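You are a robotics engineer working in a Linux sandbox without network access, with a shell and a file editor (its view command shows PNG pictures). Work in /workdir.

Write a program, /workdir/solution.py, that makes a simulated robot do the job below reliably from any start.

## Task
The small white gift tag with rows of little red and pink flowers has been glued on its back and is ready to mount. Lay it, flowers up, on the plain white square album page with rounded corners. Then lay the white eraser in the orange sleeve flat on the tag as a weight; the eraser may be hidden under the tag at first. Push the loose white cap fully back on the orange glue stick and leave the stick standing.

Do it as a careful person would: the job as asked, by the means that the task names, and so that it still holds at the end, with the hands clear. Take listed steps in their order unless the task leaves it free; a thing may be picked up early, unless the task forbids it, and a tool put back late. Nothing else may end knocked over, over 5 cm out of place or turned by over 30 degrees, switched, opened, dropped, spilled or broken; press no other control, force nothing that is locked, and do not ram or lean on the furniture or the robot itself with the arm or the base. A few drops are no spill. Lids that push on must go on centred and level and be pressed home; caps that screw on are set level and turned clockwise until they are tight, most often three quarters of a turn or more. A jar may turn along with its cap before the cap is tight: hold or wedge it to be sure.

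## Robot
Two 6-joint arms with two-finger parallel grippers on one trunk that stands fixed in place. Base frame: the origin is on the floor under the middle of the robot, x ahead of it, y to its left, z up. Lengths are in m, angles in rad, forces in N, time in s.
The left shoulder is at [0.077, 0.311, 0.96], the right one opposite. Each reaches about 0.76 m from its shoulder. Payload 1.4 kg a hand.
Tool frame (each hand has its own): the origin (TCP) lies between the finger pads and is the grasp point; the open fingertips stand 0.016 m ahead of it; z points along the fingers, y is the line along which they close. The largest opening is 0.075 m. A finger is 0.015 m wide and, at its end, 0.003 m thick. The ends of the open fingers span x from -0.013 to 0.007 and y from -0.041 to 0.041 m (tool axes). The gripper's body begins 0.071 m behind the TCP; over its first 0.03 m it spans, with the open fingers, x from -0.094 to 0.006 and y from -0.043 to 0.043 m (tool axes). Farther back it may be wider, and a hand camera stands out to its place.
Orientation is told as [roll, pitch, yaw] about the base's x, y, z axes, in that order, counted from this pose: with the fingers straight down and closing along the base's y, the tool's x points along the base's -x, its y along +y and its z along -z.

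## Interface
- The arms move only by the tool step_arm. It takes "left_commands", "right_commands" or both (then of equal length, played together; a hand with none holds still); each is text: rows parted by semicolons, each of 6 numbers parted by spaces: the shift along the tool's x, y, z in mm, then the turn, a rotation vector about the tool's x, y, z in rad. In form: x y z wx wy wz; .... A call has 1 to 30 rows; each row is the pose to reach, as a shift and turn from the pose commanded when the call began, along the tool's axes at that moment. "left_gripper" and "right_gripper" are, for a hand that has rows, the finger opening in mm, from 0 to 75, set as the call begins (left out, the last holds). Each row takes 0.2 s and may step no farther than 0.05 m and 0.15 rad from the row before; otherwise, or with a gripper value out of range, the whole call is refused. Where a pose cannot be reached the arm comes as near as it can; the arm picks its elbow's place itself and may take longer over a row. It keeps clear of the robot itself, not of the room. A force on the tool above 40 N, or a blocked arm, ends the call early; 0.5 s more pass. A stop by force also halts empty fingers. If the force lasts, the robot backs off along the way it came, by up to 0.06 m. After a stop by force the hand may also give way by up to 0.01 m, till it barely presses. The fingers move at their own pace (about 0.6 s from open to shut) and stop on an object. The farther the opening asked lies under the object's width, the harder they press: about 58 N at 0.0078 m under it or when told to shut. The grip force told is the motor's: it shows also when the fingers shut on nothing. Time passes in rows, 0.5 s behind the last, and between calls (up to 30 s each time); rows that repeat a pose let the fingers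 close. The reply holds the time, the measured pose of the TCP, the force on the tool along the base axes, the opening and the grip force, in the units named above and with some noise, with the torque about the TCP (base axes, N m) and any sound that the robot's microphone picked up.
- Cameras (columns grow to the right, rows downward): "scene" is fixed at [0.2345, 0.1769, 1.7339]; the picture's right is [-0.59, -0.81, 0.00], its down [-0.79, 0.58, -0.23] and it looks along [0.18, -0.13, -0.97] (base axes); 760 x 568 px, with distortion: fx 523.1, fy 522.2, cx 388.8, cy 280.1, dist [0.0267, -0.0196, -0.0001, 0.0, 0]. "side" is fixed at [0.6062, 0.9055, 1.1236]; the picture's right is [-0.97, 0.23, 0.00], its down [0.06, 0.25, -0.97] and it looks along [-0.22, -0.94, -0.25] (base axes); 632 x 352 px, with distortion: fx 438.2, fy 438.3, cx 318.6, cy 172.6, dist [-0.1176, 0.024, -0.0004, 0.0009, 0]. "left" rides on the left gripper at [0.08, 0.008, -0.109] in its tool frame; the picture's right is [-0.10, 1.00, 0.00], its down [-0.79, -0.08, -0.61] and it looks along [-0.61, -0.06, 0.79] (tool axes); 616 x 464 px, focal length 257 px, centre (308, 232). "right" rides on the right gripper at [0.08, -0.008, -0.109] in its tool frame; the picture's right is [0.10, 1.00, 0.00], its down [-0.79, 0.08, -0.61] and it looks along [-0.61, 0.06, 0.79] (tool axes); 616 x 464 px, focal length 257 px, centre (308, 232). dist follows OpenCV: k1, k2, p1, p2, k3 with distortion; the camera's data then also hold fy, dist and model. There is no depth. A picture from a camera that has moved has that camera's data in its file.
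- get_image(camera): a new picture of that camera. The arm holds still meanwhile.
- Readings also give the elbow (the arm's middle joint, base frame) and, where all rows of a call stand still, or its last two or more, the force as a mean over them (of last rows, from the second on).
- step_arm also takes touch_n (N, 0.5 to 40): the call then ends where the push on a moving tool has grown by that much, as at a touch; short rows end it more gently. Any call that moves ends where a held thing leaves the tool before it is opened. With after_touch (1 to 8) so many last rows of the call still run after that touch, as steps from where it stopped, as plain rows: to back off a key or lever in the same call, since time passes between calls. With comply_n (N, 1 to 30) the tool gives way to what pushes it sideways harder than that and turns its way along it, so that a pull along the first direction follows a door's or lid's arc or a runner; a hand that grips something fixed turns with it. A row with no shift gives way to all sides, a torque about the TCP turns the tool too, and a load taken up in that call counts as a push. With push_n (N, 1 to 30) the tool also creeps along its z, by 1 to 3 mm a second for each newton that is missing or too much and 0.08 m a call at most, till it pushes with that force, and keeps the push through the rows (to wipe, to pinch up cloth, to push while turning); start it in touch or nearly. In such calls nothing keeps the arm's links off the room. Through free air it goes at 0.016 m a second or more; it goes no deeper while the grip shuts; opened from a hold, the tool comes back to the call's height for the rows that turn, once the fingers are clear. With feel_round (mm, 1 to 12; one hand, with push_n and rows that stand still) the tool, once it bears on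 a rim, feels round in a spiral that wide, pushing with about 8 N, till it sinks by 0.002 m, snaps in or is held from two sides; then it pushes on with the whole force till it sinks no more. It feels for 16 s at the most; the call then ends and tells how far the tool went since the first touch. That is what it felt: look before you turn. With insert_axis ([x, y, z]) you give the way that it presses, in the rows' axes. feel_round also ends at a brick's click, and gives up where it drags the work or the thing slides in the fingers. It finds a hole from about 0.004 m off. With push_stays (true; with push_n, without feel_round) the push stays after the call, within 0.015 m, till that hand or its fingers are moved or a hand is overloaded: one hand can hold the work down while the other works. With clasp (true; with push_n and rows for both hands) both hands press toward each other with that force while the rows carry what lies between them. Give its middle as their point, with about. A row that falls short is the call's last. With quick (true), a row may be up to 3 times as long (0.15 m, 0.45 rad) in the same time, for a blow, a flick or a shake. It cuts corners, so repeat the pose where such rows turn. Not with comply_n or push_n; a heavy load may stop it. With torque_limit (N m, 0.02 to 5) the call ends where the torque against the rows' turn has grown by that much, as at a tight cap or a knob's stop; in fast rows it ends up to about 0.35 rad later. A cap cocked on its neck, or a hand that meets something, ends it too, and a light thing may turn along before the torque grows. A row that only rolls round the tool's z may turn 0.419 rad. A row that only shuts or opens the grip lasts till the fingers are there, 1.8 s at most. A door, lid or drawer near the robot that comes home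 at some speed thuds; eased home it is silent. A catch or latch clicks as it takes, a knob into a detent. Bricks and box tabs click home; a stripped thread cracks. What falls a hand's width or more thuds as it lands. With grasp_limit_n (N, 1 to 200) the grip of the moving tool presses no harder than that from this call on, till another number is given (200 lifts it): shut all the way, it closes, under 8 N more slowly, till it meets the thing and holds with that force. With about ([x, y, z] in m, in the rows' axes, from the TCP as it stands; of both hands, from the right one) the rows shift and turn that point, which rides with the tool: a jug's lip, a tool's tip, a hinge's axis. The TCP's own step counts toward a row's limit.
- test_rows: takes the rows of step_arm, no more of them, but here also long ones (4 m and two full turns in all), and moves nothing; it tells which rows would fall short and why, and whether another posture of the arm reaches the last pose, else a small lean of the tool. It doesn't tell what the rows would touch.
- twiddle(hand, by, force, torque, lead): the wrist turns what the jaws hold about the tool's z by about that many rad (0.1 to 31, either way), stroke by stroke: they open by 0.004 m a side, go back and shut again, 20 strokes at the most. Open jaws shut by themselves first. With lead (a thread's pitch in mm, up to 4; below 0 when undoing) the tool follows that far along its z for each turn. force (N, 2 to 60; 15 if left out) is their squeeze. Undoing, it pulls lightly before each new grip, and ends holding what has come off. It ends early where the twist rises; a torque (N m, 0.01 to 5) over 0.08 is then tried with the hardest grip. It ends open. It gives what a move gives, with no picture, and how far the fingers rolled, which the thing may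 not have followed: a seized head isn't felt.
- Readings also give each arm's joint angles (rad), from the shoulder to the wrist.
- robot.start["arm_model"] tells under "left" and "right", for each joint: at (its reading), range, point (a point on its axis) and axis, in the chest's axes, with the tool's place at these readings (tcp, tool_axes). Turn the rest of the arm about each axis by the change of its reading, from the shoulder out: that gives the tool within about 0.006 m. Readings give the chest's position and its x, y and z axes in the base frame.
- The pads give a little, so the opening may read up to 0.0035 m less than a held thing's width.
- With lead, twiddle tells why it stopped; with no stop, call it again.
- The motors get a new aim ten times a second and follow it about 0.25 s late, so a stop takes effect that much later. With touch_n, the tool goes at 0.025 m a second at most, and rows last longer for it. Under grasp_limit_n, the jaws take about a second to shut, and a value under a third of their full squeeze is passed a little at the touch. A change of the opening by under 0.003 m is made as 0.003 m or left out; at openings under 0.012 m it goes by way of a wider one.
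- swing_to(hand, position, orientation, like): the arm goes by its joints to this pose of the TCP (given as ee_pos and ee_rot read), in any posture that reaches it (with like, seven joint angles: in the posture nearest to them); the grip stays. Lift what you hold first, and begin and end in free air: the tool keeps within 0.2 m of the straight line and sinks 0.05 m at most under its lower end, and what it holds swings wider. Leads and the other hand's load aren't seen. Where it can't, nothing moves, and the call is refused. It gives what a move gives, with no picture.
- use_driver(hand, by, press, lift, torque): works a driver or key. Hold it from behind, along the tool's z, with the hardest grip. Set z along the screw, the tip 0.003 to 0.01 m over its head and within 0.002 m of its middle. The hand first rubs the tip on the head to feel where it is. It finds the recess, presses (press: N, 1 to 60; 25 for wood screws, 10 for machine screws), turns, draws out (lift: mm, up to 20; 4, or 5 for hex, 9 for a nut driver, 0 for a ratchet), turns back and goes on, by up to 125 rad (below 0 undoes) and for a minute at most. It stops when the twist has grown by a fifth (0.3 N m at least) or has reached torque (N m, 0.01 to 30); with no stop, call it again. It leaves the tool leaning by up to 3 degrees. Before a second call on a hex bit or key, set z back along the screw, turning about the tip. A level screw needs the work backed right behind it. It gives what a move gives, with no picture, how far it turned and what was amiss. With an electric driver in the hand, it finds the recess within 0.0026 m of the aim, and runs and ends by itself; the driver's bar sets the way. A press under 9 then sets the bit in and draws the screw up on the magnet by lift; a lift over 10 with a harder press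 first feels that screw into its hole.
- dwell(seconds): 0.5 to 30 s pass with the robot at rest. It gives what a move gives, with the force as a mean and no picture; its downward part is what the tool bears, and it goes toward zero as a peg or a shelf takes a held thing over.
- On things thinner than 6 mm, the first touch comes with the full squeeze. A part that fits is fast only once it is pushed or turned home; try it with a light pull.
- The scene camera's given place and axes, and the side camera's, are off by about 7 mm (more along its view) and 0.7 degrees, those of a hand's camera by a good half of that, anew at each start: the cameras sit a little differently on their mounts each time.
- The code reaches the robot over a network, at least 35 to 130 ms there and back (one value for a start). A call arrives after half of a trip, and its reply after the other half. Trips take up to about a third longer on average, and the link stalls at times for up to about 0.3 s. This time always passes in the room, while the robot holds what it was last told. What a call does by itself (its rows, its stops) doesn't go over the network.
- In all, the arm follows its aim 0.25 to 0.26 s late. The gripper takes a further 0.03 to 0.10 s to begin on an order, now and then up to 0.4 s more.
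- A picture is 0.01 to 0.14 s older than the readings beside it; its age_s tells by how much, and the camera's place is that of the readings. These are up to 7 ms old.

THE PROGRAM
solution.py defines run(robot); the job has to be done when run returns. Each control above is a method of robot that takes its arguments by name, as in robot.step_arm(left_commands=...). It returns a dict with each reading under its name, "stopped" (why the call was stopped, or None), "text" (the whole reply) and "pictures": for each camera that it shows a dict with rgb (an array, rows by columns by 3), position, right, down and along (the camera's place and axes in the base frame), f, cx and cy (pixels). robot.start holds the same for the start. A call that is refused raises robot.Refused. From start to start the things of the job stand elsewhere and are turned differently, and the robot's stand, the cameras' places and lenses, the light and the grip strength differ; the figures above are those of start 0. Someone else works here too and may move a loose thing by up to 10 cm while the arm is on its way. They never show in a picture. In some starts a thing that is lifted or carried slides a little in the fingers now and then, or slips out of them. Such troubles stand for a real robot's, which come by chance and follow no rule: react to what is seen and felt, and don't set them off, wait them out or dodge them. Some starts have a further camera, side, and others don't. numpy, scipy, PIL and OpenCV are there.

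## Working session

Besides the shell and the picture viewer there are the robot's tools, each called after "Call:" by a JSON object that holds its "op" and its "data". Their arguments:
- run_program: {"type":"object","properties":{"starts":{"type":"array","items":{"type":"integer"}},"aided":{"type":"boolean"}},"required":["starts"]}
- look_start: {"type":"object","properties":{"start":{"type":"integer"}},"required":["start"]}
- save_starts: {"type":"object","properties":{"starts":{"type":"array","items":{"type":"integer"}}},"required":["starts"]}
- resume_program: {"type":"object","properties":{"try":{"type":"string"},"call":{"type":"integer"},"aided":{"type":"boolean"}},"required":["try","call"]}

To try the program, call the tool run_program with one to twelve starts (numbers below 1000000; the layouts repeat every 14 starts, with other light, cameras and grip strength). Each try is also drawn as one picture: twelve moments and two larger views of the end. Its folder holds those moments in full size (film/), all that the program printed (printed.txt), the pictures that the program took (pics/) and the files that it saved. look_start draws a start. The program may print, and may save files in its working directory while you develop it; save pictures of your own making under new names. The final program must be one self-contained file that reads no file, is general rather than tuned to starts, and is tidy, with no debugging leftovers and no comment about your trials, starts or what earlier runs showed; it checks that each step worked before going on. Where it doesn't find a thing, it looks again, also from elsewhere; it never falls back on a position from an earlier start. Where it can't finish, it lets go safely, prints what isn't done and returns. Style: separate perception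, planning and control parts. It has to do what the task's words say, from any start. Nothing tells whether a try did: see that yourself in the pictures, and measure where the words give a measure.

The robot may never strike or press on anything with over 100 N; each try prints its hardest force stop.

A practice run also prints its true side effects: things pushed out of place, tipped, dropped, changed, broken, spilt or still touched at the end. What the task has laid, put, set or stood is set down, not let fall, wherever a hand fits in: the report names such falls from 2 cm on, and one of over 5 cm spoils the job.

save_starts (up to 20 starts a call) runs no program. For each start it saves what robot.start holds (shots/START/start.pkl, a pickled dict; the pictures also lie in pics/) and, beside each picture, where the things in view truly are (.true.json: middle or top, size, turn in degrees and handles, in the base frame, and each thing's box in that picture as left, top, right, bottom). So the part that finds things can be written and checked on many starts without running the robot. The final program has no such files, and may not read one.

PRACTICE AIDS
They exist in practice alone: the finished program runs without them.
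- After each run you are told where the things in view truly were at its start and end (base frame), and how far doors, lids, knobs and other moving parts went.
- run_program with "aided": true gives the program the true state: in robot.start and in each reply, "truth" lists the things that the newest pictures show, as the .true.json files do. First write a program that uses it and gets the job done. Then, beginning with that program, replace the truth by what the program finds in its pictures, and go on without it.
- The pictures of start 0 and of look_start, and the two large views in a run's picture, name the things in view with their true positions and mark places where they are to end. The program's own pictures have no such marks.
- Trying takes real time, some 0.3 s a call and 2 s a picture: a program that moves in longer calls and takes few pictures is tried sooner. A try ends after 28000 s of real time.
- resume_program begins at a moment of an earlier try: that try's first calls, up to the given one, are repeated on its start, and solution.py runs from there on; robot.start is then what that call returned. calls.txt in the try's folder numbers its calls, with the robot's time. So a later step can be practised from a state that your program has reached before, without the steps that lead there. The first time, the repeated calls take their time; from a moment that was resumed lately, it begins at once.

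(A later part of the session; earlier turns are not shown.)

Call:
{"op": "run_program", "data": {"starts": [272,286,300,277,291,271,285,275,289,279,268,314], "aided": true}}

```text
start 272: the program ran to its end; ended at 153 s after 125 calls; force stops 0; side effects: none; picture: runs/072_start272/film.png
truly, at the start (base frame, m): floral tag middle [0.499, 0.26, 0.772], turned -90.0 degrees; album page middle [0.531, -0.038, 0.76], turned 34.0 degrees; eraser middle [0.5, 0.26, 0.766], turned -90.0 degrees; glue stick middle [0.603, -0.134, 0.803], turned 88.0 degrees; glue stick cap middle [0.44, -0.15, 0.777], turned -90.0 degrees; glue core middle [0.603, -0.134, 0.823], slid to -0.0 (shut 0.0, open 0.012)
truly, at the end (base frame, m): floral tag middle [0.533, -0.039, 0.761], turned -145.0 degrees; album page middle [0.531, -0.038, 0.76], turned 34.0 degrees; eraser middle [0.53, -0.041, 0.767], turned -146.0 degrees; glue stick middle [0.598, -0.135, 0.803], turned 90.0 degrees
truly, parts that move: glue core slides from 0 (shut) to 12 (open) mm: -0 at the start, -0 to -0 on the way, -0 at the end; clip jaw turns from 0 (shut) to 32 (open) degrees: 2 at the start, 2 to 2 on the way, 2 at the end; tag end turns from 0 (shut) to 80 (open) degrees: 0 at the start, 0 to 0 on the way, 0 at the end; tin lid turns from 0 (shut) to 115 (open) degrees: -0 at the start, -0 to -0 on the way, -0 at the end; booklet cover turns from 0 (shut) to 178 (open) degrees: -0 at the start, -0 to -0 on the way, -0 at the end; tag end turns from 0 (shut) to 80 (open) degrees: -0 at the start, -0 to -0 on the way, -0 at the end; tag end turns from 0 (shut) to 80 (open) degrees: 0 at the start, 0 to 0 on the way, 0 at the end; glue stick knob turns from 0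 (shut) to 720 (open) degrees: -0 at the start, -0 to -0 on the way, -0 at the end

start 286: the program ran to its end; ended at 157 s after 132 calls; force stops 0; side effects: none; picture: runs/072_start286/film.png
truly, at the start (base frame, m): floral tag middle [0.499, 0.26, 0.772], turned -90.0 degrees; album page middle [0.531, -0.038, 0.76], turned 34.0 degrees; eraser middle [0.5, 0.26, 0.766], turned -90.0 degrees; glue stick middle [0.603, -0.134, 0.803], turned 88.0 degrees; glue stick cap middle [0.44, -0.15, 0.777], turned -90.0 degrees; glue core middle [0.603, -0.134, 0.823], slid to -0.0 (shut 0.0, open 0.012); glue stick knob middle [0.603, -0.134, 0.764], turned to -0.0 degrees (shut 0.0, open 720.0)
truly, at the end (base frame, m): floral tag middle [0.532, -0.04, 0.761], turned -146.0 degrees; album page middle [0.531, -0.038, 0.76], turned 34.0 degrees; eraser middle [0.529, -0.041, 0.767], turned -147.0 degrees; glue stick middle [0.6, -0.135, 0.803], turned 88.0 degrees
truly, parts that move: glue core slides from 0 (shut) to 12 (open) mm: -0 at the start, -0 to -0 on the way, -0 at the end; glue stick knob turns from 0 (shut) to 720 (open) degrees: -0 at the start, -0 to -0 on the way, -0 at the end; clip jaw turns from 0 (shut) to 32 (open) degrees: 2 at the start, 2 to 2 on the way, 2 at the end; tag end turns from 0 (shut) to 80 (open) degrees: 0 at the start, 0 to 0 on the way, 0 at the end; tin lid turns from 0 (shut) to 115 (open) degrees: -0 at the start, -0 to -0 on the way, -0 at the end; booklet cover turns from 0 (shut) to 178 (open) degrees: -0 at the start, -0 to -0 on the way, -0 at the end; tag end turns from 0 (shut) to 80 (open) degrees: -0 at the start, -0 to -0 on the way, -0 at the end; tag end turns from 0 (shut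) to 80 (open) degrees: 0 at the start, 0 to 0 on the way, 0 at the end

start 300: the program ran to its end; ended at 145 s after 117 calls; force stops 0; side effects: none; picture: runs/072_start300/film.png
truly, at the start (base frame, m): floral tag middle [0.499, 0.26, 0.772], turned -90.0 degrees; album page middle [0.531, -0.038, 0.76], turned 34.0 degrees; eraser middle [0.5, 0.26, 0.766], turned -90.0 degrees; glue stick middle [0.603, -0.134, 0.803], turned 88.0 degrees; glue stick cap middle [0.44, -0.15, 0.777], turned -90.0 degrees; glue core middle [0.603, -0.134, 0.823], slid to -0.0 (shut 0.0, open 0.012); glue stick knob middle [0.603, -0.134, 0.764], turned to -0.0 degrees (shut 0.0, open 720.0)
truly, at the end (base frame, m): floral tag middle [0.535, -0.044, 0.761], turned -146.0 degrees; album page middle [0.531, -0.038, 0.76], turned 34.0 degrees; eraser middle [0.531, -0.043, 0.767], turned -146.0 degrees; glue stick middle [0.601, -0.135, 0.803], turned 88.0 degrees
truly, parts that move: glue core slides from 0 (shut) to 12 (open) mm: -0 at the start, -0 to -0 on the way, 0 at the end; glue stick knob turns from 0 (shut) to 720 (open) degrees: -0 at the start, -0 to -0 on the way, 0 at the end; clip jaw turns from 0 (shut) to 32 (open) degrees: 2 at the start, 2 to 2 on the way, 2 at the end; tag end turns from 0 (shut) to 80 (open) degrees: 0 at the start, 0 to 0 on the way, 0 at the end; tin lid turns from 0 (shut) to 115 (open) degrees: -0 at the start, -0 to -0 on the way, -0 at the end; booklet cover turns from 0 (shut) to 178 (open) degrees: -0 at the start, -0 to -0 on the way, -0 at the end; tag end turns from 0 (shut) to 80 (open) degrees: -0 at the start, -0 to -0 on the way, -0 at the end; tag end turns from 0 (shut) to 80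 (open) degrees: 0 at the start, 0 to 0 on the way, 0 at the end

start 277: the program ran to its end; ended at 131 s after 109 calls; force stops 0; side effects: none; picture: runs/072_start277/film.png
truly, at the start (base frame, m): floral tag middle [0.499, 0.21, 0.772], turned -90.0 degrees; album page middle [0.523, 0.034, 0.76], turned -85.0 degrees; eraser middle [0.5, 0.21, 0.766], turned -90.0 degrees; glue stick middle [0.622, -0.227, 0.803], turned 18.0 degrees; glue stick cap middle [0.44, -0.2, 0.777], turned -90.0 degrees; glue core middle [0.622, -0.227, 0.823], slid to -0.0 (shut 0.0, open 0.012); glue stick knob middle [0.622, -0.227, 0.764], turned to -0.0 degrees (shut 0.0, open 720.0)
truly, at the end (base frame, m): floral tag middle [0.527, 0.034, 0.761], turned -86.0 degrees; album page middle [0.523, 0.034, 0.76], turned -85.0 degrees; eraser middle [0.526, 0.028, 0.767], turned -86.0 degrees; glue stick middle [0.622, -0.227, 0.803], turned 18.0 degrees
truly, parts that move: glue core slides from 0 (shut) to 12 (open) mm: -0 at the start, -0 to -0 on the way, 0 at the end; glue stick knob turns from 0 (shut) to 720 (open) degrees: -0 at the start, -0 to 0.1 on the way, 0.1 at the end; tag end turns from 0 (shut) to 80 (open) degrees: 0 at the start, 0 to 0 on the way, 0 at the end; clip jaw turns from 0 (shut) to 32 (open) degrees: 2 at the start, 2 to 2 on the way, 2 at the end; tin lid turns from 0 (shut) to 115 (open) degrees: -0 at the start, -0 to -0 on the way, -0 at the end; tag end turns from 0 (shut) to 80 (open) degrees: 0 at the start, 0 to 0 on the way, 0 at the end; booklet cover turns from 0 (shut) to 178 (open) degrees: -0 at the start, -0 to -0 on the way, -0 at the end; tag end turns from 0 (shut) to 80 (open) degrees: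 -0 at the start, -0 to -0 on the way, -0 at the end

start 291: the program ran to its end; ended at 126 s after 114 calls; force stops 0; side effects: none; picture: runs/072_start291/film.png
truly, at the start (base frame, m): floral tag middle [0.499, 0.21, 0.772], turned -90.0 degrees; album page middle [0.523, 0.034, 0.76], turned -85.0 degrees; eraser middle [0.5, 0.21, 0.766], turned -90.0 degrees; glue stick middle [0.622, -0.227, 0.803], turned 18.0 degrees; glue stick cap middle [0.44, -0.2, 0.777], turned -90.0 degrees; glue core middle [0.622, -0.227, 0.823], slid to -0.0 (shut 0.0, open 0.012); glue stick knob middle [0.622, -0.227, 0.764], turned to -0.0 degrees (shut 0.0, open 720.0)
truly, at the end (base frame, m): floral tag middle [0.524, 0.037, 0.761], turned -86.0 degrees; album page middle [0.523, 0.034, 0.76], turned -85.0 degrees; eraser middle [0.523, 0.033, 0.767], turned -87.0 degrees; glue stick middle [0.622, -0.227, 0.803], turned 18.0 degrees
truly, parts that move: glue core slides from 0 (shut) to 12 (open) mm: -0 at the start, -0 to -0 on the way, 0 at the end; glue stick knob turns from 0 (shut) to 720 (open) degrees: -0 at the start, -0 to 0.1 on the way, 0.1 at the end; tag end turns from 0 (shut) to 80 (open) degrees: 0 at the start, 0 to 0 on the way, 0 at the end; clip jaw turns from 0 (shut) to 32 (open) degrees: 2 at the start, 2 to 2 on the way, 2 at the end; tin lid turns from 0 (shut) to 115 (open) degrees: -0 at the start, -0 to -0 on the way, -0 at the end; booklet cover turns from 0 (shut) to 178 (open) degrees: -0 at the start, -0 to -0 on the way, -0 at the end; tag end turns from 0 (shut) to 80 (open) degrees: -0 at the start, -0 to -0 on the way, -0 at the end; tag end turns from 0 (shut) to 80 (open) degrees: 0 at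 the start, 0 to 0 on the way, 0 at the end

start 271: the program ran to its end; ended at 150 s after 130 calls; force stops 0; side effects: none; picture: runs/072_start271/film.png
truly, at the start (base frame, m): floral tag middle [0.499, 0.21, 0.772], turned -90.0 degrees; album page middle [0.452, 0.008, 0.76], turned 45.0 degrees; eraser middle [0.5, 0.21, 0.766], turned -90.0 degrees; glue stick middle [0.591, -0.196, 0.803], turned 0.0 degrees; glue stick cap middle [0.44, -0.2, 0.777], turned -90.0 degrees; glue core middle [0.591, -0.196, 0.823], slid to -0.0 (shut 0.0, open 0.012); glue stick knob middle [0.591, -0.196, 0.764], turned to -0.0 degrees (shut 0.0, open 720.0)
truly, at the end (base frame, m): floral tag middle [0.453, 0.007, 0.761], turned -137.0 degrees; album page middle [0.452, 0.008, 0.76], turned 45.0 degrees; eraser middle [0.451, 0.004, 0.767], turned -135.0 degrees; glue stick middle [0.595, -0.194, 0.803], turned 1.0 degrees
truly, parts that move: glue core slides from 0 (shut) to 12 (open) mm: -0 at the start, -0 to -0 on the way, -0 at the end; glue stick knob turns from 0 (shut) to 720 (open) degrees: -0 at the start, -0 to -0 on the way, 0 at the end; tag end turns from 0 (shut) to 80 (open) degrees: 0 at the start, 0 to 0 on the way, 0 at the end; clip jaw turns from 0 (shut) to 32 (open) degrees: 2 at the start, 2 to 2 on the way, 2 at the end; tin lid turns from 0 (shut) to 115 (open) degrees: -0 at the start, -0 to -0 on the way, -0 at the end; booklet cover turns from 0 (shut) to 178 (open) degrees: -0 at the start, -0 to -0 on the way, -0 at the end; tag end turns from 0 (shut) to 80 (open) degrees: -0 at the start, -0 to -0 on the way, -0 at the end; tag end turns from 0 (shut) to 80 (open) degrees: 0 at the start, 0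 to 0 on the way, 0 at the end

start 285: the program ran to its end; ended at 145 s after 138 calls; force stops 0; side effects: tag floral was dropped, not set down; picture: runs/072_start285/film.png
truly, at the start (base frame, m): floral tag middle [0.499, 0.21, 0.772], turned -90.0 degrees; album page middle [0.452, 0.008, 0.76], turned 45.0 degrees; eraser middle [0.5, 0.21, 0.766], turned -90.0 degrees; glue stick middle [0.591, -0.196, 0.803], turned 0.0 degrees; glue stick cap middle [0.44, -0.2, 0.777], turned -90.0 degrees; glue core middle [0.591, -0.196, 0.823], slid to -0.0 (shut 0.0, open 0.012); glue stick knob middle [0.591, -0.196, 0.764], turned to -0.0 degrees (shut 0.0, open 720.0)
truly, at the end (base frame, m): floral tag middle [0.687, 0.446, 0.761], turned 7.0 degrees; album page middle [0.452, 0.008, 0.76], turned 45.0 degrees; eraser middle [0.5, 0.21, 0.766], turned -90.0 degrees; glue stick middle [0.591, -0.196, 0.803], turned 0.0 degrees
truly, parts that move: glue core slides from 0 (shut) to 12 (open) mm: -0 at the start, -0 to -0 on the way, -0 at the end; glue stick knob turns from 0 (shut) to 720 (open) degrees: -0 at the start, -0 to -0 on the way, -0 at the end; tag end turns from 0 (shut) to 80 (open) degrees: 0 at the start, 0 to 0 on the way, 0 at the end; clip jaw turns from 0 (shut) to 32 (open) degrees: 2 at the start, 2 to 2 on the way, 2 at the end; tin lid turns from 0 (shut) to 115 (open) degrees: -0 at the start, -0 to -0 on the way, -0 at the end; booklet cover turns from 0 (shut) to 178 (open) degrees: -0 at the start, -0 to -0 on the way, -0 at the end; tag end turns from 0 (shut) to 80 (open) degrees: -0 at the start, -0 to -0 on the way, -0 at the end; tag end turns from 0 (shut) to 80 (open) degrees: 0 at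 the start, 0 to 0 on the way, -0 at the end
Not done: laying the tag on the page, because the arm finds no way to draw the tag.
Not done: laying the eraser on the tag, because the tag is not on the page.

start 275: the program ran to its end; ended at 123 s after 107 calls; force stops 0; side effects: none; picture: runs/072_start275/film.png
truly, at the start (base frame, m): floral tag middle [0.449, 0.26, 0.772], turned -90.0 degrees; album page middle [0.499, 0.016, 0.76], turned 67.0 degrees; eraser middle [0.45, 0.26, 0.766], turned -90.0 degrees; glue stick middle [0.445, -0.126, 0.803], turned -148.0 degrees; glue core middle [0.445, -0.126, 0.823], slid to -0.0 (shut 0.0, open 0.012); glue stick cap middle [0.39, -0.15, 0.777], turned -90.0 degrees; glue stick knob middle [0.445, -0.126, 0.764], turned to -0.0 degrees (shut 0.0, open 720.0)
truly, at the end (base frame, m): floral tag middle [0.502, 0.014, 0.761], turned -114.0 degrees; album page middle [0.499, 0.016, 0.76], turned 67.0 degrees; eraser middle [0.501, 0.012, 0.767], turned -115.0 degrees; glue stick middle [0.444, -0.127, 0.803], turned -147.0 degrees; glue stick cap middle [0.444, -0.127, 0.841], turned -91.0 degrees; glue core middle [0.444, -0.127, 0.823], slid to -0.0 (shut 0.0, open 0.012); rubber stamp middle [0.65, -0.46, 0.792], turned -80.0 degrees; plain gift tag middle [0.633, 0.465, 0.76], turned 121.0 degrees; glue stick knob middle [0.444, -0.127, 0.764], turned to -0.0 degrees (shut 0.0, open 720.0)
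truly, parts that move: glue core slides from 0 (shut) to 12 (open) mm: -0 at the start, -0 to -0 on the way, -0 at the end; glue stick knob turns from 0 (shut) to 720 (open) degrees: -0 at the start, -0 to -0 on the way, -0 at the end; tag end turns from 0 (shut) to 80 (open) degrees: 0 at the start, 0 to 0 on the way, 0 at the end; tin lid turns from 0 (shut) to 115 (open) degrees: -0 at the start, -0 to -0 on the way, -0 at the end; booklet cover turns from 0 (shut) to 178 (open) degrees: -0 at the start, -0 to -0 on the way, -0 at the end; tag end turns from 0 (shut) to 80 (open) degrees: -0 at the start, -0 to -0 on the way, -0 at the end; tag end turns from 0 (shut) to 80 (open) degrees: 0 at the start, 0 to 0 on the way, 0 at the end; clip jaw turns from 0 (shut) to 32 (open) degrees: 2 at the start, 2 to 2 on the way, 2 at the end

start 289: the program ran to its end; ended at 123 s after 104 calls; force stops 0; side effects: none; picture: runs/072_start289/film.png
truly, at the start (base frame, m): floral tag middle [0.449, 0.26, 0.772], turned -90.0 degrees; album page middle [0.499, 0.016, 0.76], turned 67.0 degrees; eraser middle [0.45, 0.26, 0.766], turned -90.0 degrees; glue stick middle [0.445, -0.126, 0.803], turned -148.0 degrees; glue core middle [0.445, -0.126, 0.823], slid to -0.0 (shut 0.0, open 0.012); glue stick cap middle [0.39, -0.15, 0.777], turned -90.0 degrees; glue stick knob middle [0.445, -0.126, 0.764], turned to -0.0 degrees (shut 0.0, open 720.0)
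truly, at the end (base frame, m): floral tag middle [0.499, 0.017, 0.761], turned -114.0 degrees; album page middle [0.499, 0.016, 0.76], turned 67.0 degrees; eraser middle [0.498, 0.016, 0.767], turned -113.0 degrees; glue stick middle [0.442, -0.128, 0.803], turned -148.0 degrees; glue stick cap middle [0.442, -0.128, 0.841], turned -87.0 degrees; glue core middle [0.442, -0.128, 0.823], slid to -0.0 (shut 0.0, open 0.012); rubber stamp middle [0.65, -0.46, 0.792], turned -80.0 degrees; plain gift tag middle [0.633, 0.465, 0.76], turned 121.0 degrees; glue stick knob middle [0.442, -0.128, 0.764], turned to -0.0 degrees (shut 0.0, open 720.0)
truly, parts that move: glue core slides from 0 (shut) to 12 (open) mm: -0 at the start, -0 to -0 on the way, -0 at the end; glue stick knob turns from 0 (shut) to 720 (open) degrees: -0 at the start, -0 to -0 on the way, -0 at the end; tag end turns from 0 (shut) to 80 (open) degrees: 0 at the start, 0 to 0 on the way, 0 at the end; tin lid turns from 0 (shut) to 115 (open) degrees: -0 at the start, -0 to -0 on the way, -0 at the end; booklet cover turns from 0 (shut) to 178 (open) degrees: -0 at the start, -0 to -0 on the way, -0 at the end; tag end turns from 0 (shut) to 80 (open) degrees: -0 at the start, -0 to -0 on the way, -0 at the end; tag end turns from 0 (shut) to 80 (open) degrees: 0 at the start, 0 to 0 on the way, 0 at the end; clip jaw turns from 0 (shut) to 32 (open) degrees: 2 at the start, 2 to 2.1 on the way, 2 at the end

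start 279: the program ran to its end; ended at 128 s after 113 calls; force stops 0; side effects: none; picture: runs/072_start279/film.png
truly, at the start (base frame, m): floral tag middle [0.499, 0.21, 0.772], turned -90.0 degrees; album page middle [0.559, 0.062, 0.76], turned -159.0 degrees; eraser middle [0.5, 0.21, 0.766], turned -90.0 degrees; glue stick middle [0.61, -0.207, 0.803], turned -128.0 degrees; glue stick cap middle [0.44, -0.2, 0.777], turned -90.0 degrees; glue core middle [0.61, -0.207, 0.823], slid to -0.0 (shut 0.0, open 0.012); glue stick knob middle [0.61, -0.207, 0.764], turned to -0.0 degrees (shut 0.0, open 720.0)
truly, at the end (base frame, m): floral tag middle [0.559, 0.065, 0.761], turned -69.0 degrees; album page middle [0.559, 0.062, 0.76], turned -159.0 degrees; eraser middle [0.558, 0.063, 0.767], turned -69.0 degrees; glue stick middle [0.61, -0.207, 0.803], turned -128.0 degrees
truly, parts that move: glue core slides from 0 (shut) to 12 (open) mm: -0 at the start, -0 to -0 on the way, 0 at the end; glue stick knob turns from 0 (shut) to 720 (open) degrees: -0 at the start, -0 to -0 on the way, 0 at the end; clip jaw turns from 0 (shut) to 32 (open) degrees: 2 at the start, 2 to 2 on the way, 2 at the end; tag end turns from 0 (shut) to 80 (open) degrees: 0 at the start, 0 to 0 on the way, 0 at the end; tin lid turns from 0 (shut) to 115 (open) degrees: -0 at the start, -0 to -0 on the way, -0 at the end; booklet cover turns from 0 (shut) to 178 (open) degrees: -0 at the start, -0 to -0 on the way, -0 at the end; tag end turns from 0 (shut) to 80 (open) degrees: -0 at the start, -0 to -0 on the way, -0 at the end; tag end turns from 0 (shut) to 80 (open) degrees: 0 at the start, 0 to 0 on the way, 0 at the end

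start 268: the program ran to its end; ended at 136 s after 114 calls; force stops 0; side effects: none; picture: runs/072_start268/film.png
truly, at the start (base frame, m): floral tag middle [0.499, 0.26, 0.772], turned -90.0 degrees; album page middle [0.594, 0.105, 0.76], turned 44.0 degrees; eraser middle [0.5, 0.26, 0.766], turned -90.0 degrees; glue stick middle [0.596, -0.162, 0.803], turned -56.0 degrees; glue stick cap middle [0.44, -0.15, 0.777], turned -90.0 degrees; glue core middle [0.596, -0.162, 0.823], slid to -0.0 (shut 0.0, open 0.012); glue stick knob middle [0.596, -0.162, 0.764], turned to -0.0 degrees (shut 0.0, open 720.0)
truly, at the end (base frame, m): floral tag middle [0.595, 0.105, 0.761], turned -136.0 degrees; album page middle [0.594, 0.105, 0.76], turned 44.0 degrees; eraser middle [0.591, 0.103, 0.767], turned -135.0 degrees; glue stick middle [0.596, -0.163, 0.803], turned -55.0 degrees
truly, parts that move: glue core slides from 0 (shut) to 12 (open) mm: -0 at the start, -0 to -0 on the way, 0 at the end; glue stick knob turns from 0 (shut) to 720 (open) degrees: -0 at the start, -0 to -0 on the way, 0 at the end; tag end turns from 0 (shut) to 80 (open) degrees: 0 at the start, 0 to 0 on the way, 0 at the end; clip jaw turns from 0 (shut) to 32 (open) degrees: 2 at the start, 2 to 2 on the way, 2 at the end; tin lid turns from 0 (shut) to 115 (open) degrees: -0 at the start, -0 to -0 on the way, -0 at the end; tag end turns from 0 (shut) to 80 (open) degrees: 0 at the start, 0 to 0 on the way, 0 at the end; tag end turns from 0 (shut) to 80 (open) degrees: -0 at the start, -0 to -0 on the way, -0 at the end; booklet cover turns from 0 (shut) to 178 (open) degrees: -0 at the start, -0 to -0 on the way, -0 at the end

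start 314: the program ran to its end; ended at 135 s after 114 calls; force stops 0; side effects: none; picture: runs/072_start314/film.png
truly, at the start (base frame, m): floral tag middle [0.499, 0.26, 0.772], turned -90.0 degrees; album page middle [0.531, -0.038, 0.76], turned 34.0 degrees; eraser middle [0.5, 0.26, 0.766], turned -90.0 degrees; glue stick middle [0.603, -0.134, 0.803], turned 88.0 degrees; glue stick cap middle [0.44, -0.15, 0.777], turned -90.0 degrees; glue core middle [0.603, -0.134, 0.823], slid to -0.0 (shut 0.0, open 0.012); glue stick knob middle [0.603, -0.134, 0.764], turned to -0.0 degrees (shut 0.0, open 720.0)
truly, at the end (base frame, m): floral tag middle [0.531, -0.039, 0.761], turned -147.0 degrees; album page middle [0.531, -0.038, 0.76], turned 34.0 degrees; eraser middle [0.528, -0.04, 0.767], turned -147.0 degrees; glue stick middle [0.602, -0.134, 0.803], turned 88.0 degrees
truly, parts that move: glue core slides from 0 (shut) to 12 (open) mm: -0 at the start, -0 to -0 on the way, -0 at the end; glue stick knob turns from 0 (shut) to 720 (open) degrees: -0 at the start, -0 to -0 on the way, -0 at the end; tag end turns from 0 (shut) to 80 (open) degrees: 0 at the start, 0 to 0 on the way, 0 at the end; clip jaw turns from 0 (shut) to 32 (open) degrees: 2 at the start, 2 to 2 on the way, 2 at the end; tin lid turns from 0 (shut) to 115 (open) degrees: -0 at the start, -0 to -0 on the way, -0 at the end; booklet cover turns from 0 (shut) to 178 (open) degrees: -0 at the start, -0 to -0 on the way, -0 at the end; tag end turns from 0 (shut) to 80 (open) degrees: 0 at the start, 0 to 0 on the way, 0 at the end; tag end turns from 0 (shut) to 80 (open) degrees: -0 at the start, -0 to -0 on the way, -0 at the end
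```

```bash
cd /workdir && cat runs/072_start285/res.txt | cut -c1-220; cat runs/072_start285/calls.txt | cut -c1-160 | head -70
```

```text
TROUBLE the tag is not between the fingers tag[504,209,799]-90/30 page[452,8,760]45/0 eraser[500,210,766]-90/0 stick[591,-196,803]0/0 cap[440,-200,777]-90/0
TROUBLE the floral tag is no longer in its place tag[687,446,761]7/180 page[725,615,760]-73/0 eraser[500,210,766]-90/0 stick[591,-196,803]0/0 cap[440,-200,777]-90/0
  stroke 371 -40 -27 edge [388. 233. 760.] [765. 434.] tag[687,446,761]7/180 page[725
TROUBLE the arm finds no way to draw the tag tag[687,446,761]7/180 page[725,615,760]-73/0 eraser[500,210,766]-90/0 stick[591,-196,803]0/0 cap[440,-200,777]-90/0
TROUBLE the floral tag is no longer in its place tag[687,446,761]7/180 page[725,615,760]-73/0 eraser[500,210,766]-90/0 stick[591,-196,803]0/0 cap[440,-200,777]-90/0
  stroke 367 -40 -27 edge [388. 231. 760.] [762. 441.] tag[687,446,761]7/180 page[725
TROUBLE the arm finds no way to draw the tag tag[687,446,761]7/180 page[725,615,760]-73/0 eraser[500,210,766]-90/0 stick[591,-196,803]0/0 cap[440,-200,777]-90/0
  stroke 450 200 -27 edge [306. 233. 760.] [761. 443.] tag[687,446,761]7/180 page[725
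TROUBLE the arm finds no way to draw the tag tag[687,446,761]7/180 page[725,615,760]-73/0 eraser[500,210,766]-90/0 stick[591,-196,803]0/0 cap[440,-200,777]-90/0
  over neck [  8.93  -0.5  -10.27] (array([-16.,  -3.,  60.]),)
  over neck [-1.77  0.45  1.07] (array([-6., -2., 49.]),)
  seat [-0.1   0.03  1.23] tilt [ 5.   -0.36  0.  ] z 2.6  ((0.853, 3), 7)
  seat [-0.03 -0.04  8.49] tilt [-1.   -0.24  0.  ] z 10.9  ((0.845, 4), 1)
  seat [-0.34 -0.03 11.27] tilt [0.72 0.26 0.  ] z 14.3  ((0.842, 4), 3)
  seat [-0.25  0.05 12.36] tilt [1.5  0.13 0.  ] z 16.7 snap ((0.841, 3), 3)
  seat [ 0.2   0.08 12.04] tilt [1.38 0.1  0.  ] z 15.0 snap ((0.841, 3), 3)
  capped 0.76 open 0.48
END tag[687,446,761]7/180 page[452,8,760]45/0 eraser[500,210,766]-90/0 stick[591,-196,803]0/0 cap[591,-196,841]-97/0
1 1.4 s swing_to
2 2.1 s step_arm
3 2.2 s get_image
4 4.2 s swing_to
5 4.9 s step_arm
6 5.0 s get_image
7 6.3 s step_arm
8 7.6 s swing_to
9 8.4 s step_arm
10 10.8 s step_arm
11 10.9 s get_image
12 12.8 s step_arm
13 12.8 s get_image
14 13.6 s step_arm
15 15.4 s step_arm
16 16.4 s step_arm
17 17.9 s step_arm
18 19.7 s step_arm
19 19.8 s get_image
20 21.3 s step_arm
21 21.4 s get_image
22 24.1 s step_arm
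23 25.5 s swing_to
24 26.2 s step_arm
25 26.3 s get_image
26 27.6 s swing_to
27 28.4 s step_arm
28 28.4 s get_image
29 30.4 s step_arm
30 31.8 s swing_to
31 32.5 s step_arm
32 35.1 s step_arm
33 35.2 s get_image
34 37.0 s step_arm
35 37.1 s get_image
36 39.8 s step_arm
37 41.2 s swing_to
38 42.0 s step_arm
39 42.0 s get_image
40 44.0 s step_arm
41 45.2 s swing_to
42 46.0 s step_arm
43 46.0 s get_image
44 47.2 s swing_to
45 48.0 s step_arm
46 48.1 s get_image
47 49.2 s swing_to
48 50.0 s step_arm
49 50.1 s get_image
50 51.5 s swing_to
51 52.2 s step_arm
52 52.3 s get_image
53 53.9 s swing_to
54 54.7 s step_arm
55 54.8 s get_image
56 56.5 s step_arm
57 56.5 s get_image
58 58.6 s swing_to
59 59.4 s step_arm
60 59.4 s get_image
61 60.6 s swing_to
62 61.4 s step_arm
63 61.4 s get_image
64 62.8 s swing_to
65 63.6 s step_arm
66 63.6 s get_image
67 64.7 s step_arm
68 66.1 s swing_to
69 66.9 s step_arm
70 69.5 s step_arm
```

View /workdir/runs/072_start285/film.png

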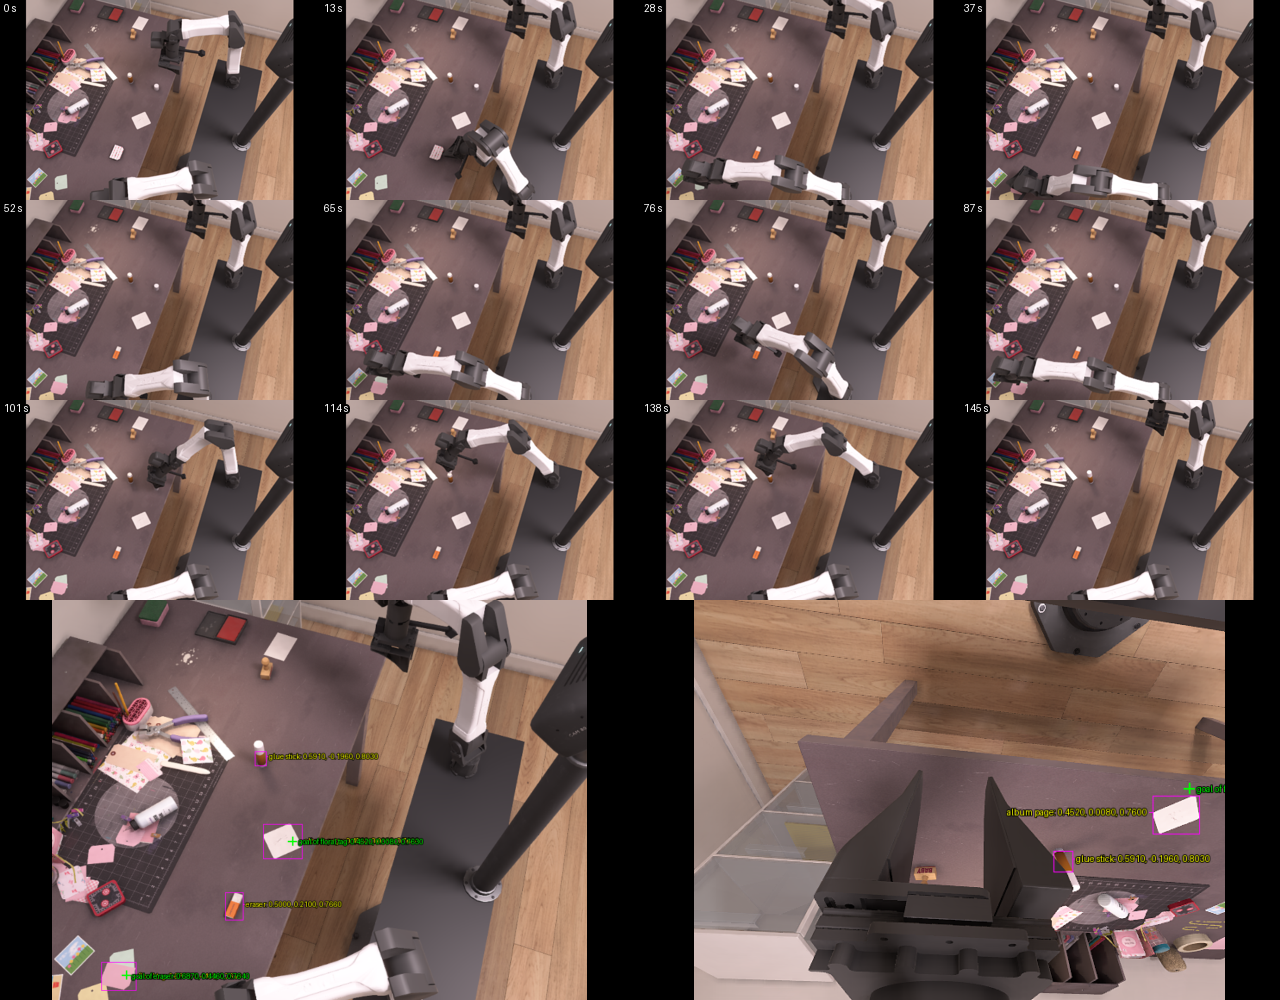

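```bash
cd /workdir && ls runs/072_start285/pics | head -20; grep -n "def card_shows" -B2 -A32 src/30_finding.py; grep -h "card" runs/072_*/dev.txt runs/072_*/res.txt | head -30; cat dev/margins.py; cat dev/hooks.py
```

```text
000_left.json
000_left.png
000_right.json
000_right.png
000_scene.json
000_scene.png
000_side.json
000_side.png
003_scene.json
003_scene.png
006_left.json
006_left.png
012_left.json
012_left.png
015_left.json
015_left.png
022_left.json
022_left.png
024_scene.json
024_scene.png
270-
271-
272:def card_shows(view, tool):
273-    """Whether a card stands out of the shut fingers; seen edge on, it is a light line."""
274-    line = view.project(apply(tool, MM * np.array([[x, 0, 35] for x in range(12, 32, 2)])))
275-    across = np.arange(-22, 22.5, 0.5)[:, None, None] * np.array([1.0, 0.0])
276-    profile = sample(view.tone("red"), line + across)[..., 0].mean(1)
277-    ridge = profile[14:-14] / np.maximum(profile[:-28], profile[28:])
278-    say("    ridge %.2f" % ridge.max())  # DEV
279-    return ridge.max() > 1.15
280-
281-
282-def locate_neck(view, cap, foot):
283-    """The stick under the cap that sits on it, as the pose of its neck's top, or None.
284-
285-    A neck inside the cap looks much like one that stands out from under it, so both are tried:
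286-    each is a place and its doubt, in mm from the cap's mouth. The stick may lean toward where its
287-    foot was last, or stand in line with the cap.
288-    """
289-    mouth, across = cap[:3, 3], np.cross(UP, cap[:3, 3] - view.pose[:3, 3])
290-    leans = [make_pose(mouth, axes_from(axis, across)) for axis in (mouth - foot, cap[:3, 2])]
291-    inside = [((0, 0, depth), (0.7, 0.7, 5)) for depth in range(-12, 18, 3)]
292-    on_rim = [((ahead, 0, 0), (3, 1.5, 0.5)) for ahead in (-6, -3, 3, 6, 9)]
293-    fits = [fit_outline(view, BODY_FROM_NECK, lean @ make_pose(MM * np.array(place)),
294-                        np.r_[MM * np.array(doubt), 3 * DEG, 3 * DEG, 1e-3], axes=lean[:3, :3])
295-            for lean, (place, doubt) in product(leans, inside + on_rim)]
296-    best = max(fits, key=lambda fit: fit.quality)
297-    say("    neck", [round(float(f.quality), 2) for f in fits])  # DEV
298-    return best.pose if best.quality > 0.45 else None
299-
300-
301-def is_capped(view, stick):
302-    """Whether the stick that stands about here looks more like a capped than like an open one."""
303-    capped, opened = (max(fit_outline(view, kind.shape, guess, kind.doubt(view)).quality
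304-                          for guess in guesses_round(view, kind.shape, stick, 20))
import glob,re,ast,collections,sys
import numpy as np
np.set_printoptions(precision=2,suppress=True,linewidth=170)
V=collections.defaultdict(list)
th={'glue stick':.48,'cap':.7,'album page':.85,'floral tag':.8,'eraser':.5,'capped glue stick':.5}
for pat in sys.argv[1:]:
  for f in sorted(glob.glob(f'/workdir/runs/{pat}_start*/dev.txt')):
    run=f.split('/')[3]; L=open(f).read().splitlines(); best={}; 
    for l in L:
        m=re.match(r'\s+PIC (\d+) (\w+)',l)
        if m: k,cam=int(m.group(1)),m.group(2)
        m=re.match(r'\s+ridge (\S+)',l)
        if m: V['ridge'].append((float(m.group(1)),run))
        m=re.match(r'\s+flowers \[\s*(\d+)\.\s+(\d+)\.',l)
        if m and int(m.group(2))>30: V['flowers short'].append((int(m.group(1)),run)); V['flowers long'].append((int(m.group(2)),run))
        m=re.match(r'RES   capped (\S+) open (\S+)',l)
        if m: V['capped-open'].append((round(float(m.group(1))-float(m.group(2)),2),run))
        m=re.match(r'\s+neck (\[.*\])',l)
        if m: V['neck'].append((max(ast.literal_eval(m.group(1))),run))
        m=re.match(r'\s+confirm (\S+)',l)
        if m: V['confirm'].append((float(m.group(1)),run+'/%d'%k))
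        m=re.match(r'\s+fits ([a-z ]+) (\[.*\])',l)
        if m and cam!='scene':
            ok=[x[0] for x in ast.literal_eval(m.group(2)) if x[2] and x[1]>.3]
            best[(m.group(1),k)]=max(ok+[best.get((m.group(1),k),0)])
    for (name,k),q in best.items(): V['fit '+name].append((q,run+'/%d'%k))
for k,v in sorted(V.items()):
    v.sort(); print(k,len(v),'median',v[len(v)//2][0],'max',v[-1][0],'low',' '.join('%s:%s'%(a,b.replace('start','')) for a,b in v[:7]))

import pickle as _pickle
np.set_printoptions(precision=2, suppress=True, linewidth=170)
_PICS, _MOVES = [], []
def say(*a):
    with open("dev.txt", "a") as f: print(*a, file=f)
def record(arm, reply):
    arm.force = np.array(reply[arm.side + "_force"])
    if hasattr(arm, "aim"):
        _MOVES.append((arm.side, reply["t"], arm.aim, arm.pose, arm.joints, arm.force, arm.opening))
        arm.raw = reply; arm.torque = np.array(reply[arm.side + "_wrist_torque"]); arm.lead = arm.motors.solve(arm.aim, arm.joints)[0] - arm.joints
        say("   ", arm.side[0], "t %.1f" % reply["t"], "p", (arm.pose[:3, 3] / MM).round(1), "lag", (step_between(arm.reading, arm.aim)[:3] / MM).round(1),
            "lead", (arm.lead * 1e3).round(0), "F", arm.force, "w %.1f" % (arm.opening / MM), "g", reply[arm.side + "_grip_force"], reply["stopped"] or "", reply.get("heard", ""))
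        extra = [l for l in reply["text"].splitlines() if not l.startswith(("left", "right", "chest", "t:"))]
        if extra: say("    TEXT", extra)
def keep(view, picture, arm=None):
    k = len(_PICS); _PICS.append(1)
    say("    PIC", k, arm.side if arm else "scene")
    with open("pics.pkl", "ab") as f:
        _pickle.dump(dict(truth={n: t for n, t in _LAST.items() if n in ('floral tag', 'album page', 'eraser', 'glue stick', 'glue stick cap')}, picture=picture, pose=view.pose, side=arm and arm.side, tool=arm and arm.pose, joints=arm and arm.joints, opening=arm and arm.opening, mount=arm and arm.mount, load=arm and arm.load, doubts=(view.lean_doubt, view.rise_doubt)), f)
def truth(r): return {t["name"]: t for t in r["truth"]}
def peek(robot, cam, names=None):
    r = robot.get_image(camera=cam); keep(View(r["pictures"][cam]), r["pictures"][cam])
    for n, t in truth(r).items():
        if names and n in names: say("    TRUE", n, t["centre"], t.get("size"), t.get("yaw"), t.get("tilt"), t.get("foot_top_z"))
    return truth(r)
def hand_axes(yaw, dip, roll):
    z = np.cos(dip) * heading(yaw) - np.sin(dip) * UP
    return turn(z * roll) @ axes_from(z, heading(yaw + np.pi / 2))
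def res(*a):
    say('RES',*a)
    with open('res.txt','a') as f: print(*a,file=f)
_TRUTH = {}
def note_truth(reply):
    global _LAST
    _LAST = {t["name"]: t for t in reply.get("truth", [])}; _TRUTH.update(_LAST)
def true_offset(robot, a, b):
    if a not in _TRUTH or b not in _TRUTH: return ""
    return "true", (np.array(_TRUTH[a]["centre"]) - _TRUTH[b]["centre"]) / MM, _TRUTH[a]["yaw"], _TRUTH[b]["yaw"]
def true_all(robot):
    return " ".join("%s%s%s/%s" % (n.split()[-1], (np.array(_TRUTH[n]["centre"]) / MM).round().astype(int).tolist(), round(_TRUTH[n]["yaw"]), _TRUTH[n].get("tilt")) for n in ("floral tag", "album page", "eraser", "glue stick", "glue stick cap") if n in _TRUTH).replace(", ", ",")
def true_cap(robot):
    if "truth" not in robot.start: return ""
    t=_LAST; c=t.get('glue stick cap'); st=t.get('glue stick'); return c and (c['centre'][2],c['tilt']),st and st['tilt']

class spy:
    def __init__(self, robot): self._r = robot
    def __getattr__(self, n): return getattr(self._r, n)
    def get_image(self, **k):
        reply = self._r.get_image(**k); note_truth(reply); return reply
```

```bash
cd /workdir && grep -h ridge runs/072_start285/dev.txt; python3 dev/margins.py '06*' '07*' | cut -c1-200; sed -n 1,45p runs/072_start285/dev.txt | cut -c1-170
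```

```text
    ridge 1.07
capped-open 86 median 0.29 max 0.36 low 0.19:065_118 0.21:062_69 0.21:063_69 0.21:071_118 0.21:072_314 0.22:061_58 0.22:066_86
confirm 32 median 0.56 max 0.7 low 0.01:072_286/11 0.02:072_271/11 0.03:063_76/6 0.04:066_94/11 0.06:062_68/11 0.32:062_69/24 0.45:072_285/20
fit album page 530 median 0.97 max 0.99 low 0.59:063_76/6 0.91:061_60/16 0.91:068_216/14 0.91:068_230/14 0.92:060_46/6 0.92:062_68/18 0.92:066_88/14
fit cap 261 median 0.89 max 0.96 low 0:071_118/21 0:072_272/23 0:072_314/21 0.33:072_300/21 0.41:072_286/24 0.51:066_93/21 0.55:062_64/23
fit capped glue stick 86 median 0.76 max 0.86 low 0.63:072_286/37 0.65:065_118/32 0.66:061_55/33 0.66:071_118/33 0.66:072_314/33 0.67:062_65/100 0.67:063_83/31
fit eraser 375 median 0.84 max 0.95 low 0:062_68/11 0:062_68/15 0.37:072_286/11 0.39:072_271/11 0.56:062_69/16 0.57:061_56/16 0.57:062_73/16
fit floral tag 356 median 0.93 max 0.98 low 0:062_65/21 0:062_65/24 0:062_65/37 0:062_65/42 0:062_65/52 0:062_65/55 0:062_65/57
fit glue stick 428 median 0.68 max 0.85 low 0:062_70/19 0:062_70/20 0.49:061_53/26 0.49:062_69/24 0.5:061_55/19 0.5:062_72/24 0.51:062_69/28
flowers long 182 median 64 max 68 low 62:061_52 62:063_82 62:063_82 63:060_108 63:060_108 63:060_46 63:060_46
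flowers short 182 median 45 max 46 low 44:061_52 44:061_52 44:062_64 44:062_66 44:062_70 44:063_65 44:063_85
neck 460 median 0.73 max 0.84 low 0.52:061_59 0.57:061_63 0.59:062_65 0.6:063_65 0.61:062_64 0.61:063_65 0.62:072_268
ridge 93 median 2.11 max 2.36 low 1.06:062_65 1.07:072_285 1.8:061_54 1.8:062_66 1.97:067_201 1.97:068_244 1.99:068_220
    r t 1.4 p [ 272.4 -472.4  998.8] lag [-2.4  2.4  1.2] lead [-2. -8.  4.  9. -8. -4.] F [ 4.4 -0.9  1.6] w 75.1 g 0.0  
    r t 2.1 p [ 271.9 -472.1  999. ] lag [-1.9  2.1  1. ] lead [-2. -7.  4.  7. -9. -4.] F [ 3.6 -1.1  0.2] w 75.1 g 0.1  
    PIC 0 scene
    fits floral tag [(0.96, 1.0, 1), (0.71, 1.0, 1), (0.45, 1.0, 0)]
    fits album page [(0.98, 1.0, 1), (0.77, 1.0, 1), (0.19, 1.0, 1)]
    fits glue stick [(0.77, 1.0, 1), (0.76, 1.0, 1), (0.45, 1.0, 0)]
    fits cap [(0.87, 1.0, 1), (0.86, 1.0, 1), (0.53, 1.0, 1)]
    fits eraser [(0.29, 1.0, 1), (0.25, 1.0, 0), (0.25, 1.0, 0)]
    l t 4.2 p [479.5 223.  902.3] lag [ 2.9  1.1 -2.3] lead [ -4.  14. -12.   1.  -1.   2.] F [-2.   0.3  1. ] w 75.1 g 0.0  
    l t 4.9 p [479.6 222.7 902.5] lag [ 2.8  1.4 -2.5] lead [ -4.  14. -11.  -0.   2.   4.] F [-5.1  1.2  0.2] w 75.1 g 0.0  
    PIC 1 left
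    fits floral tag [(0.93, 1.0, 1), (0.68, 1.0, 1), (0.62, 1.0, 1)]
    level miss -2.1 [-0.53  0.89] errors [-0.   0.1  0.   0.7 -0.6  0.4  2.   3.  -0.7]
    l t 6.3 p [479.2 225.  899.7] lag [ 1.8  0.8 -1.6] lead [-2.  8. -6. -2.  1.  2.] F [-5.5  1.4 -0.2] w 13.8 g 0.0  
  plan take the tag score 1.00 [(1, 31)]
    l t 7.6 p [447.2 210.2 898.9] lag [-1.7  1.3  1.2] lead [  1.  -8.  14. -15.   3.  -8.] F [ 4.8 -2.3 -1.6] w 13.8 g 0.0  
    l t 8.4 p [447.1 210.2 898.7] lag [-1.7  1.3  1.4] lead [  1.  -7.  14. -16.   5. -10.] F [ 3.  -1.5 -1.8] w 13.8 g 0.1  
    l t 10.8 p [443.8 212.  801.9] lag [ 2.6 -1.   1.4] lead [ -0.   8.  -5. -17.   2.  -8.] F [-0.9  1.   3.4] w 13.8 g 0.0  
    PIC 2 left
    fits floral tag [(0.94, 0.8, 1), (0.94, 0.8, 1), (0.94, 0.8, 1)]
    level miss 2.5 [-0.09  0.04] errors [-0.   0.2  0.3  0.2 -0.5  0.5  1.1  2.5  2.5]
  track floral tag [-1.77 -1.76 -0.05  0.01 -0.13  0.17]
  plan take the tag score 1.00 [(1, 31)]
    l t 12.8 p [448.7 210.  777.5] lag [ 2.2 -0.6 -1. ] lead [-2. 11. -8. -9. -1. -4.] F [-0.9 -0.4  2.8] w 13.8 g 0.1  
    PIC 3 left
    fits floral tag [(0.92, 0.74, 1), (0.92, 0.74, 1), (0.92, 0.74, 1)]
    level miss 0.5 [0.07 0.17] errors [-0.   0.2  0.4  0.2 -0.6  0.4  1.1  2.6  3.2]
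  track floral tag [-0.26  2.03 -0.01 -0.04  0.01  0.06]
    l t 13.6 p [450.3 212.4 778. ] lag [ 2.3 -0.9 -1.6] lead [ -1.  15.  -9. -14.  -2.  -4.] F [-2.6  1.   3.5] w 13.8 g 0.1  
    l t 15.4 p [470.3 210.9 778.6] lag [ 0.5  1.3 -3.6] lead [-6.  9. -6.  7. -8. -7.] F [-3.1 -0.3  3. ] w 13.8 g 0.0  
    l t 16.4 p [470.8 210.9 782.4] lag [2.2 1.  4.5] lead [ -8. -17.   1.   9.  -9.  -8.] F [-0.5  0.3 -3. ] w 13.8 g 0.0  
    l t 17.9 p [475.9 209.4 791.5] lag [1.4 0.3 3.6] lead [ -5. -16.   1.  12. -10.  -3.] F [ 0.5 -0.7 -3.8] w 0.0 g 7.5  
    l t 19.7 p [475.2 208.7 815.3] lag [-0.3  1.2  3.3] lead [ -2. -14.   4.   9.   2.  -0.] F [ 2.  -0.1 -3.7] w 0.0 g 8.1  
    PIC 4 left
    ridge 1.07
RES TROUBLE the tag is not between the fingers tag[504,209,799]-90/30 page[452,8,760]45/0 eraser[500,210,766]-90/0 stick[591,-196,803]0/0 cap[440,-200,777]-90/0
    l t 21.3 p [475.5 208.9 835.8] lag [-1.5  0.5  1.3] lead [ 1. -9.  6.  4.  1.  0.] F [ 2.4 -0.1 -3.4] w 0.0 g 8.0  
    PIC 5 scene
    fits floral tag [(0.49, 1.0, 1), (0.48, 1.0, 1), (0.44, 1.0, 0)]
    fits album page [(0.79, 1.0, 1), (0.72, 1.0, 1), (0.19, 1.0, 1)]
    fits glue stick [(0.77, 1.0, 1), (0.77, 1.0, 1), (0.45, 1.0, 0)]
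    fits cap [(0.84, 1.0, 1), (0.84, 1.0, 1), (0.51, 1.0, 1)]
    fits eraser [(0.41, 1.0, 0), (0.41, 1.0, 0), (0.29, 1.0, 1)]
    l t 24.1 p [475.5 209.1 900.9] lag [ 1.8 -1.2  4.6] lead [ 0. -8. -7.  4. -0.  1.] F [ 0.   0.6 -3.9] w 0.0 g 8.0  
    l t 25.5 p [455.  220.9 893.4] lag [ 0.8 -0.8  6.6] lead [ -1. -16.  -2.   3.  -4.   5.] F [ 6.4 -1.5 -0.2] w 0.0 g 7.8  
```

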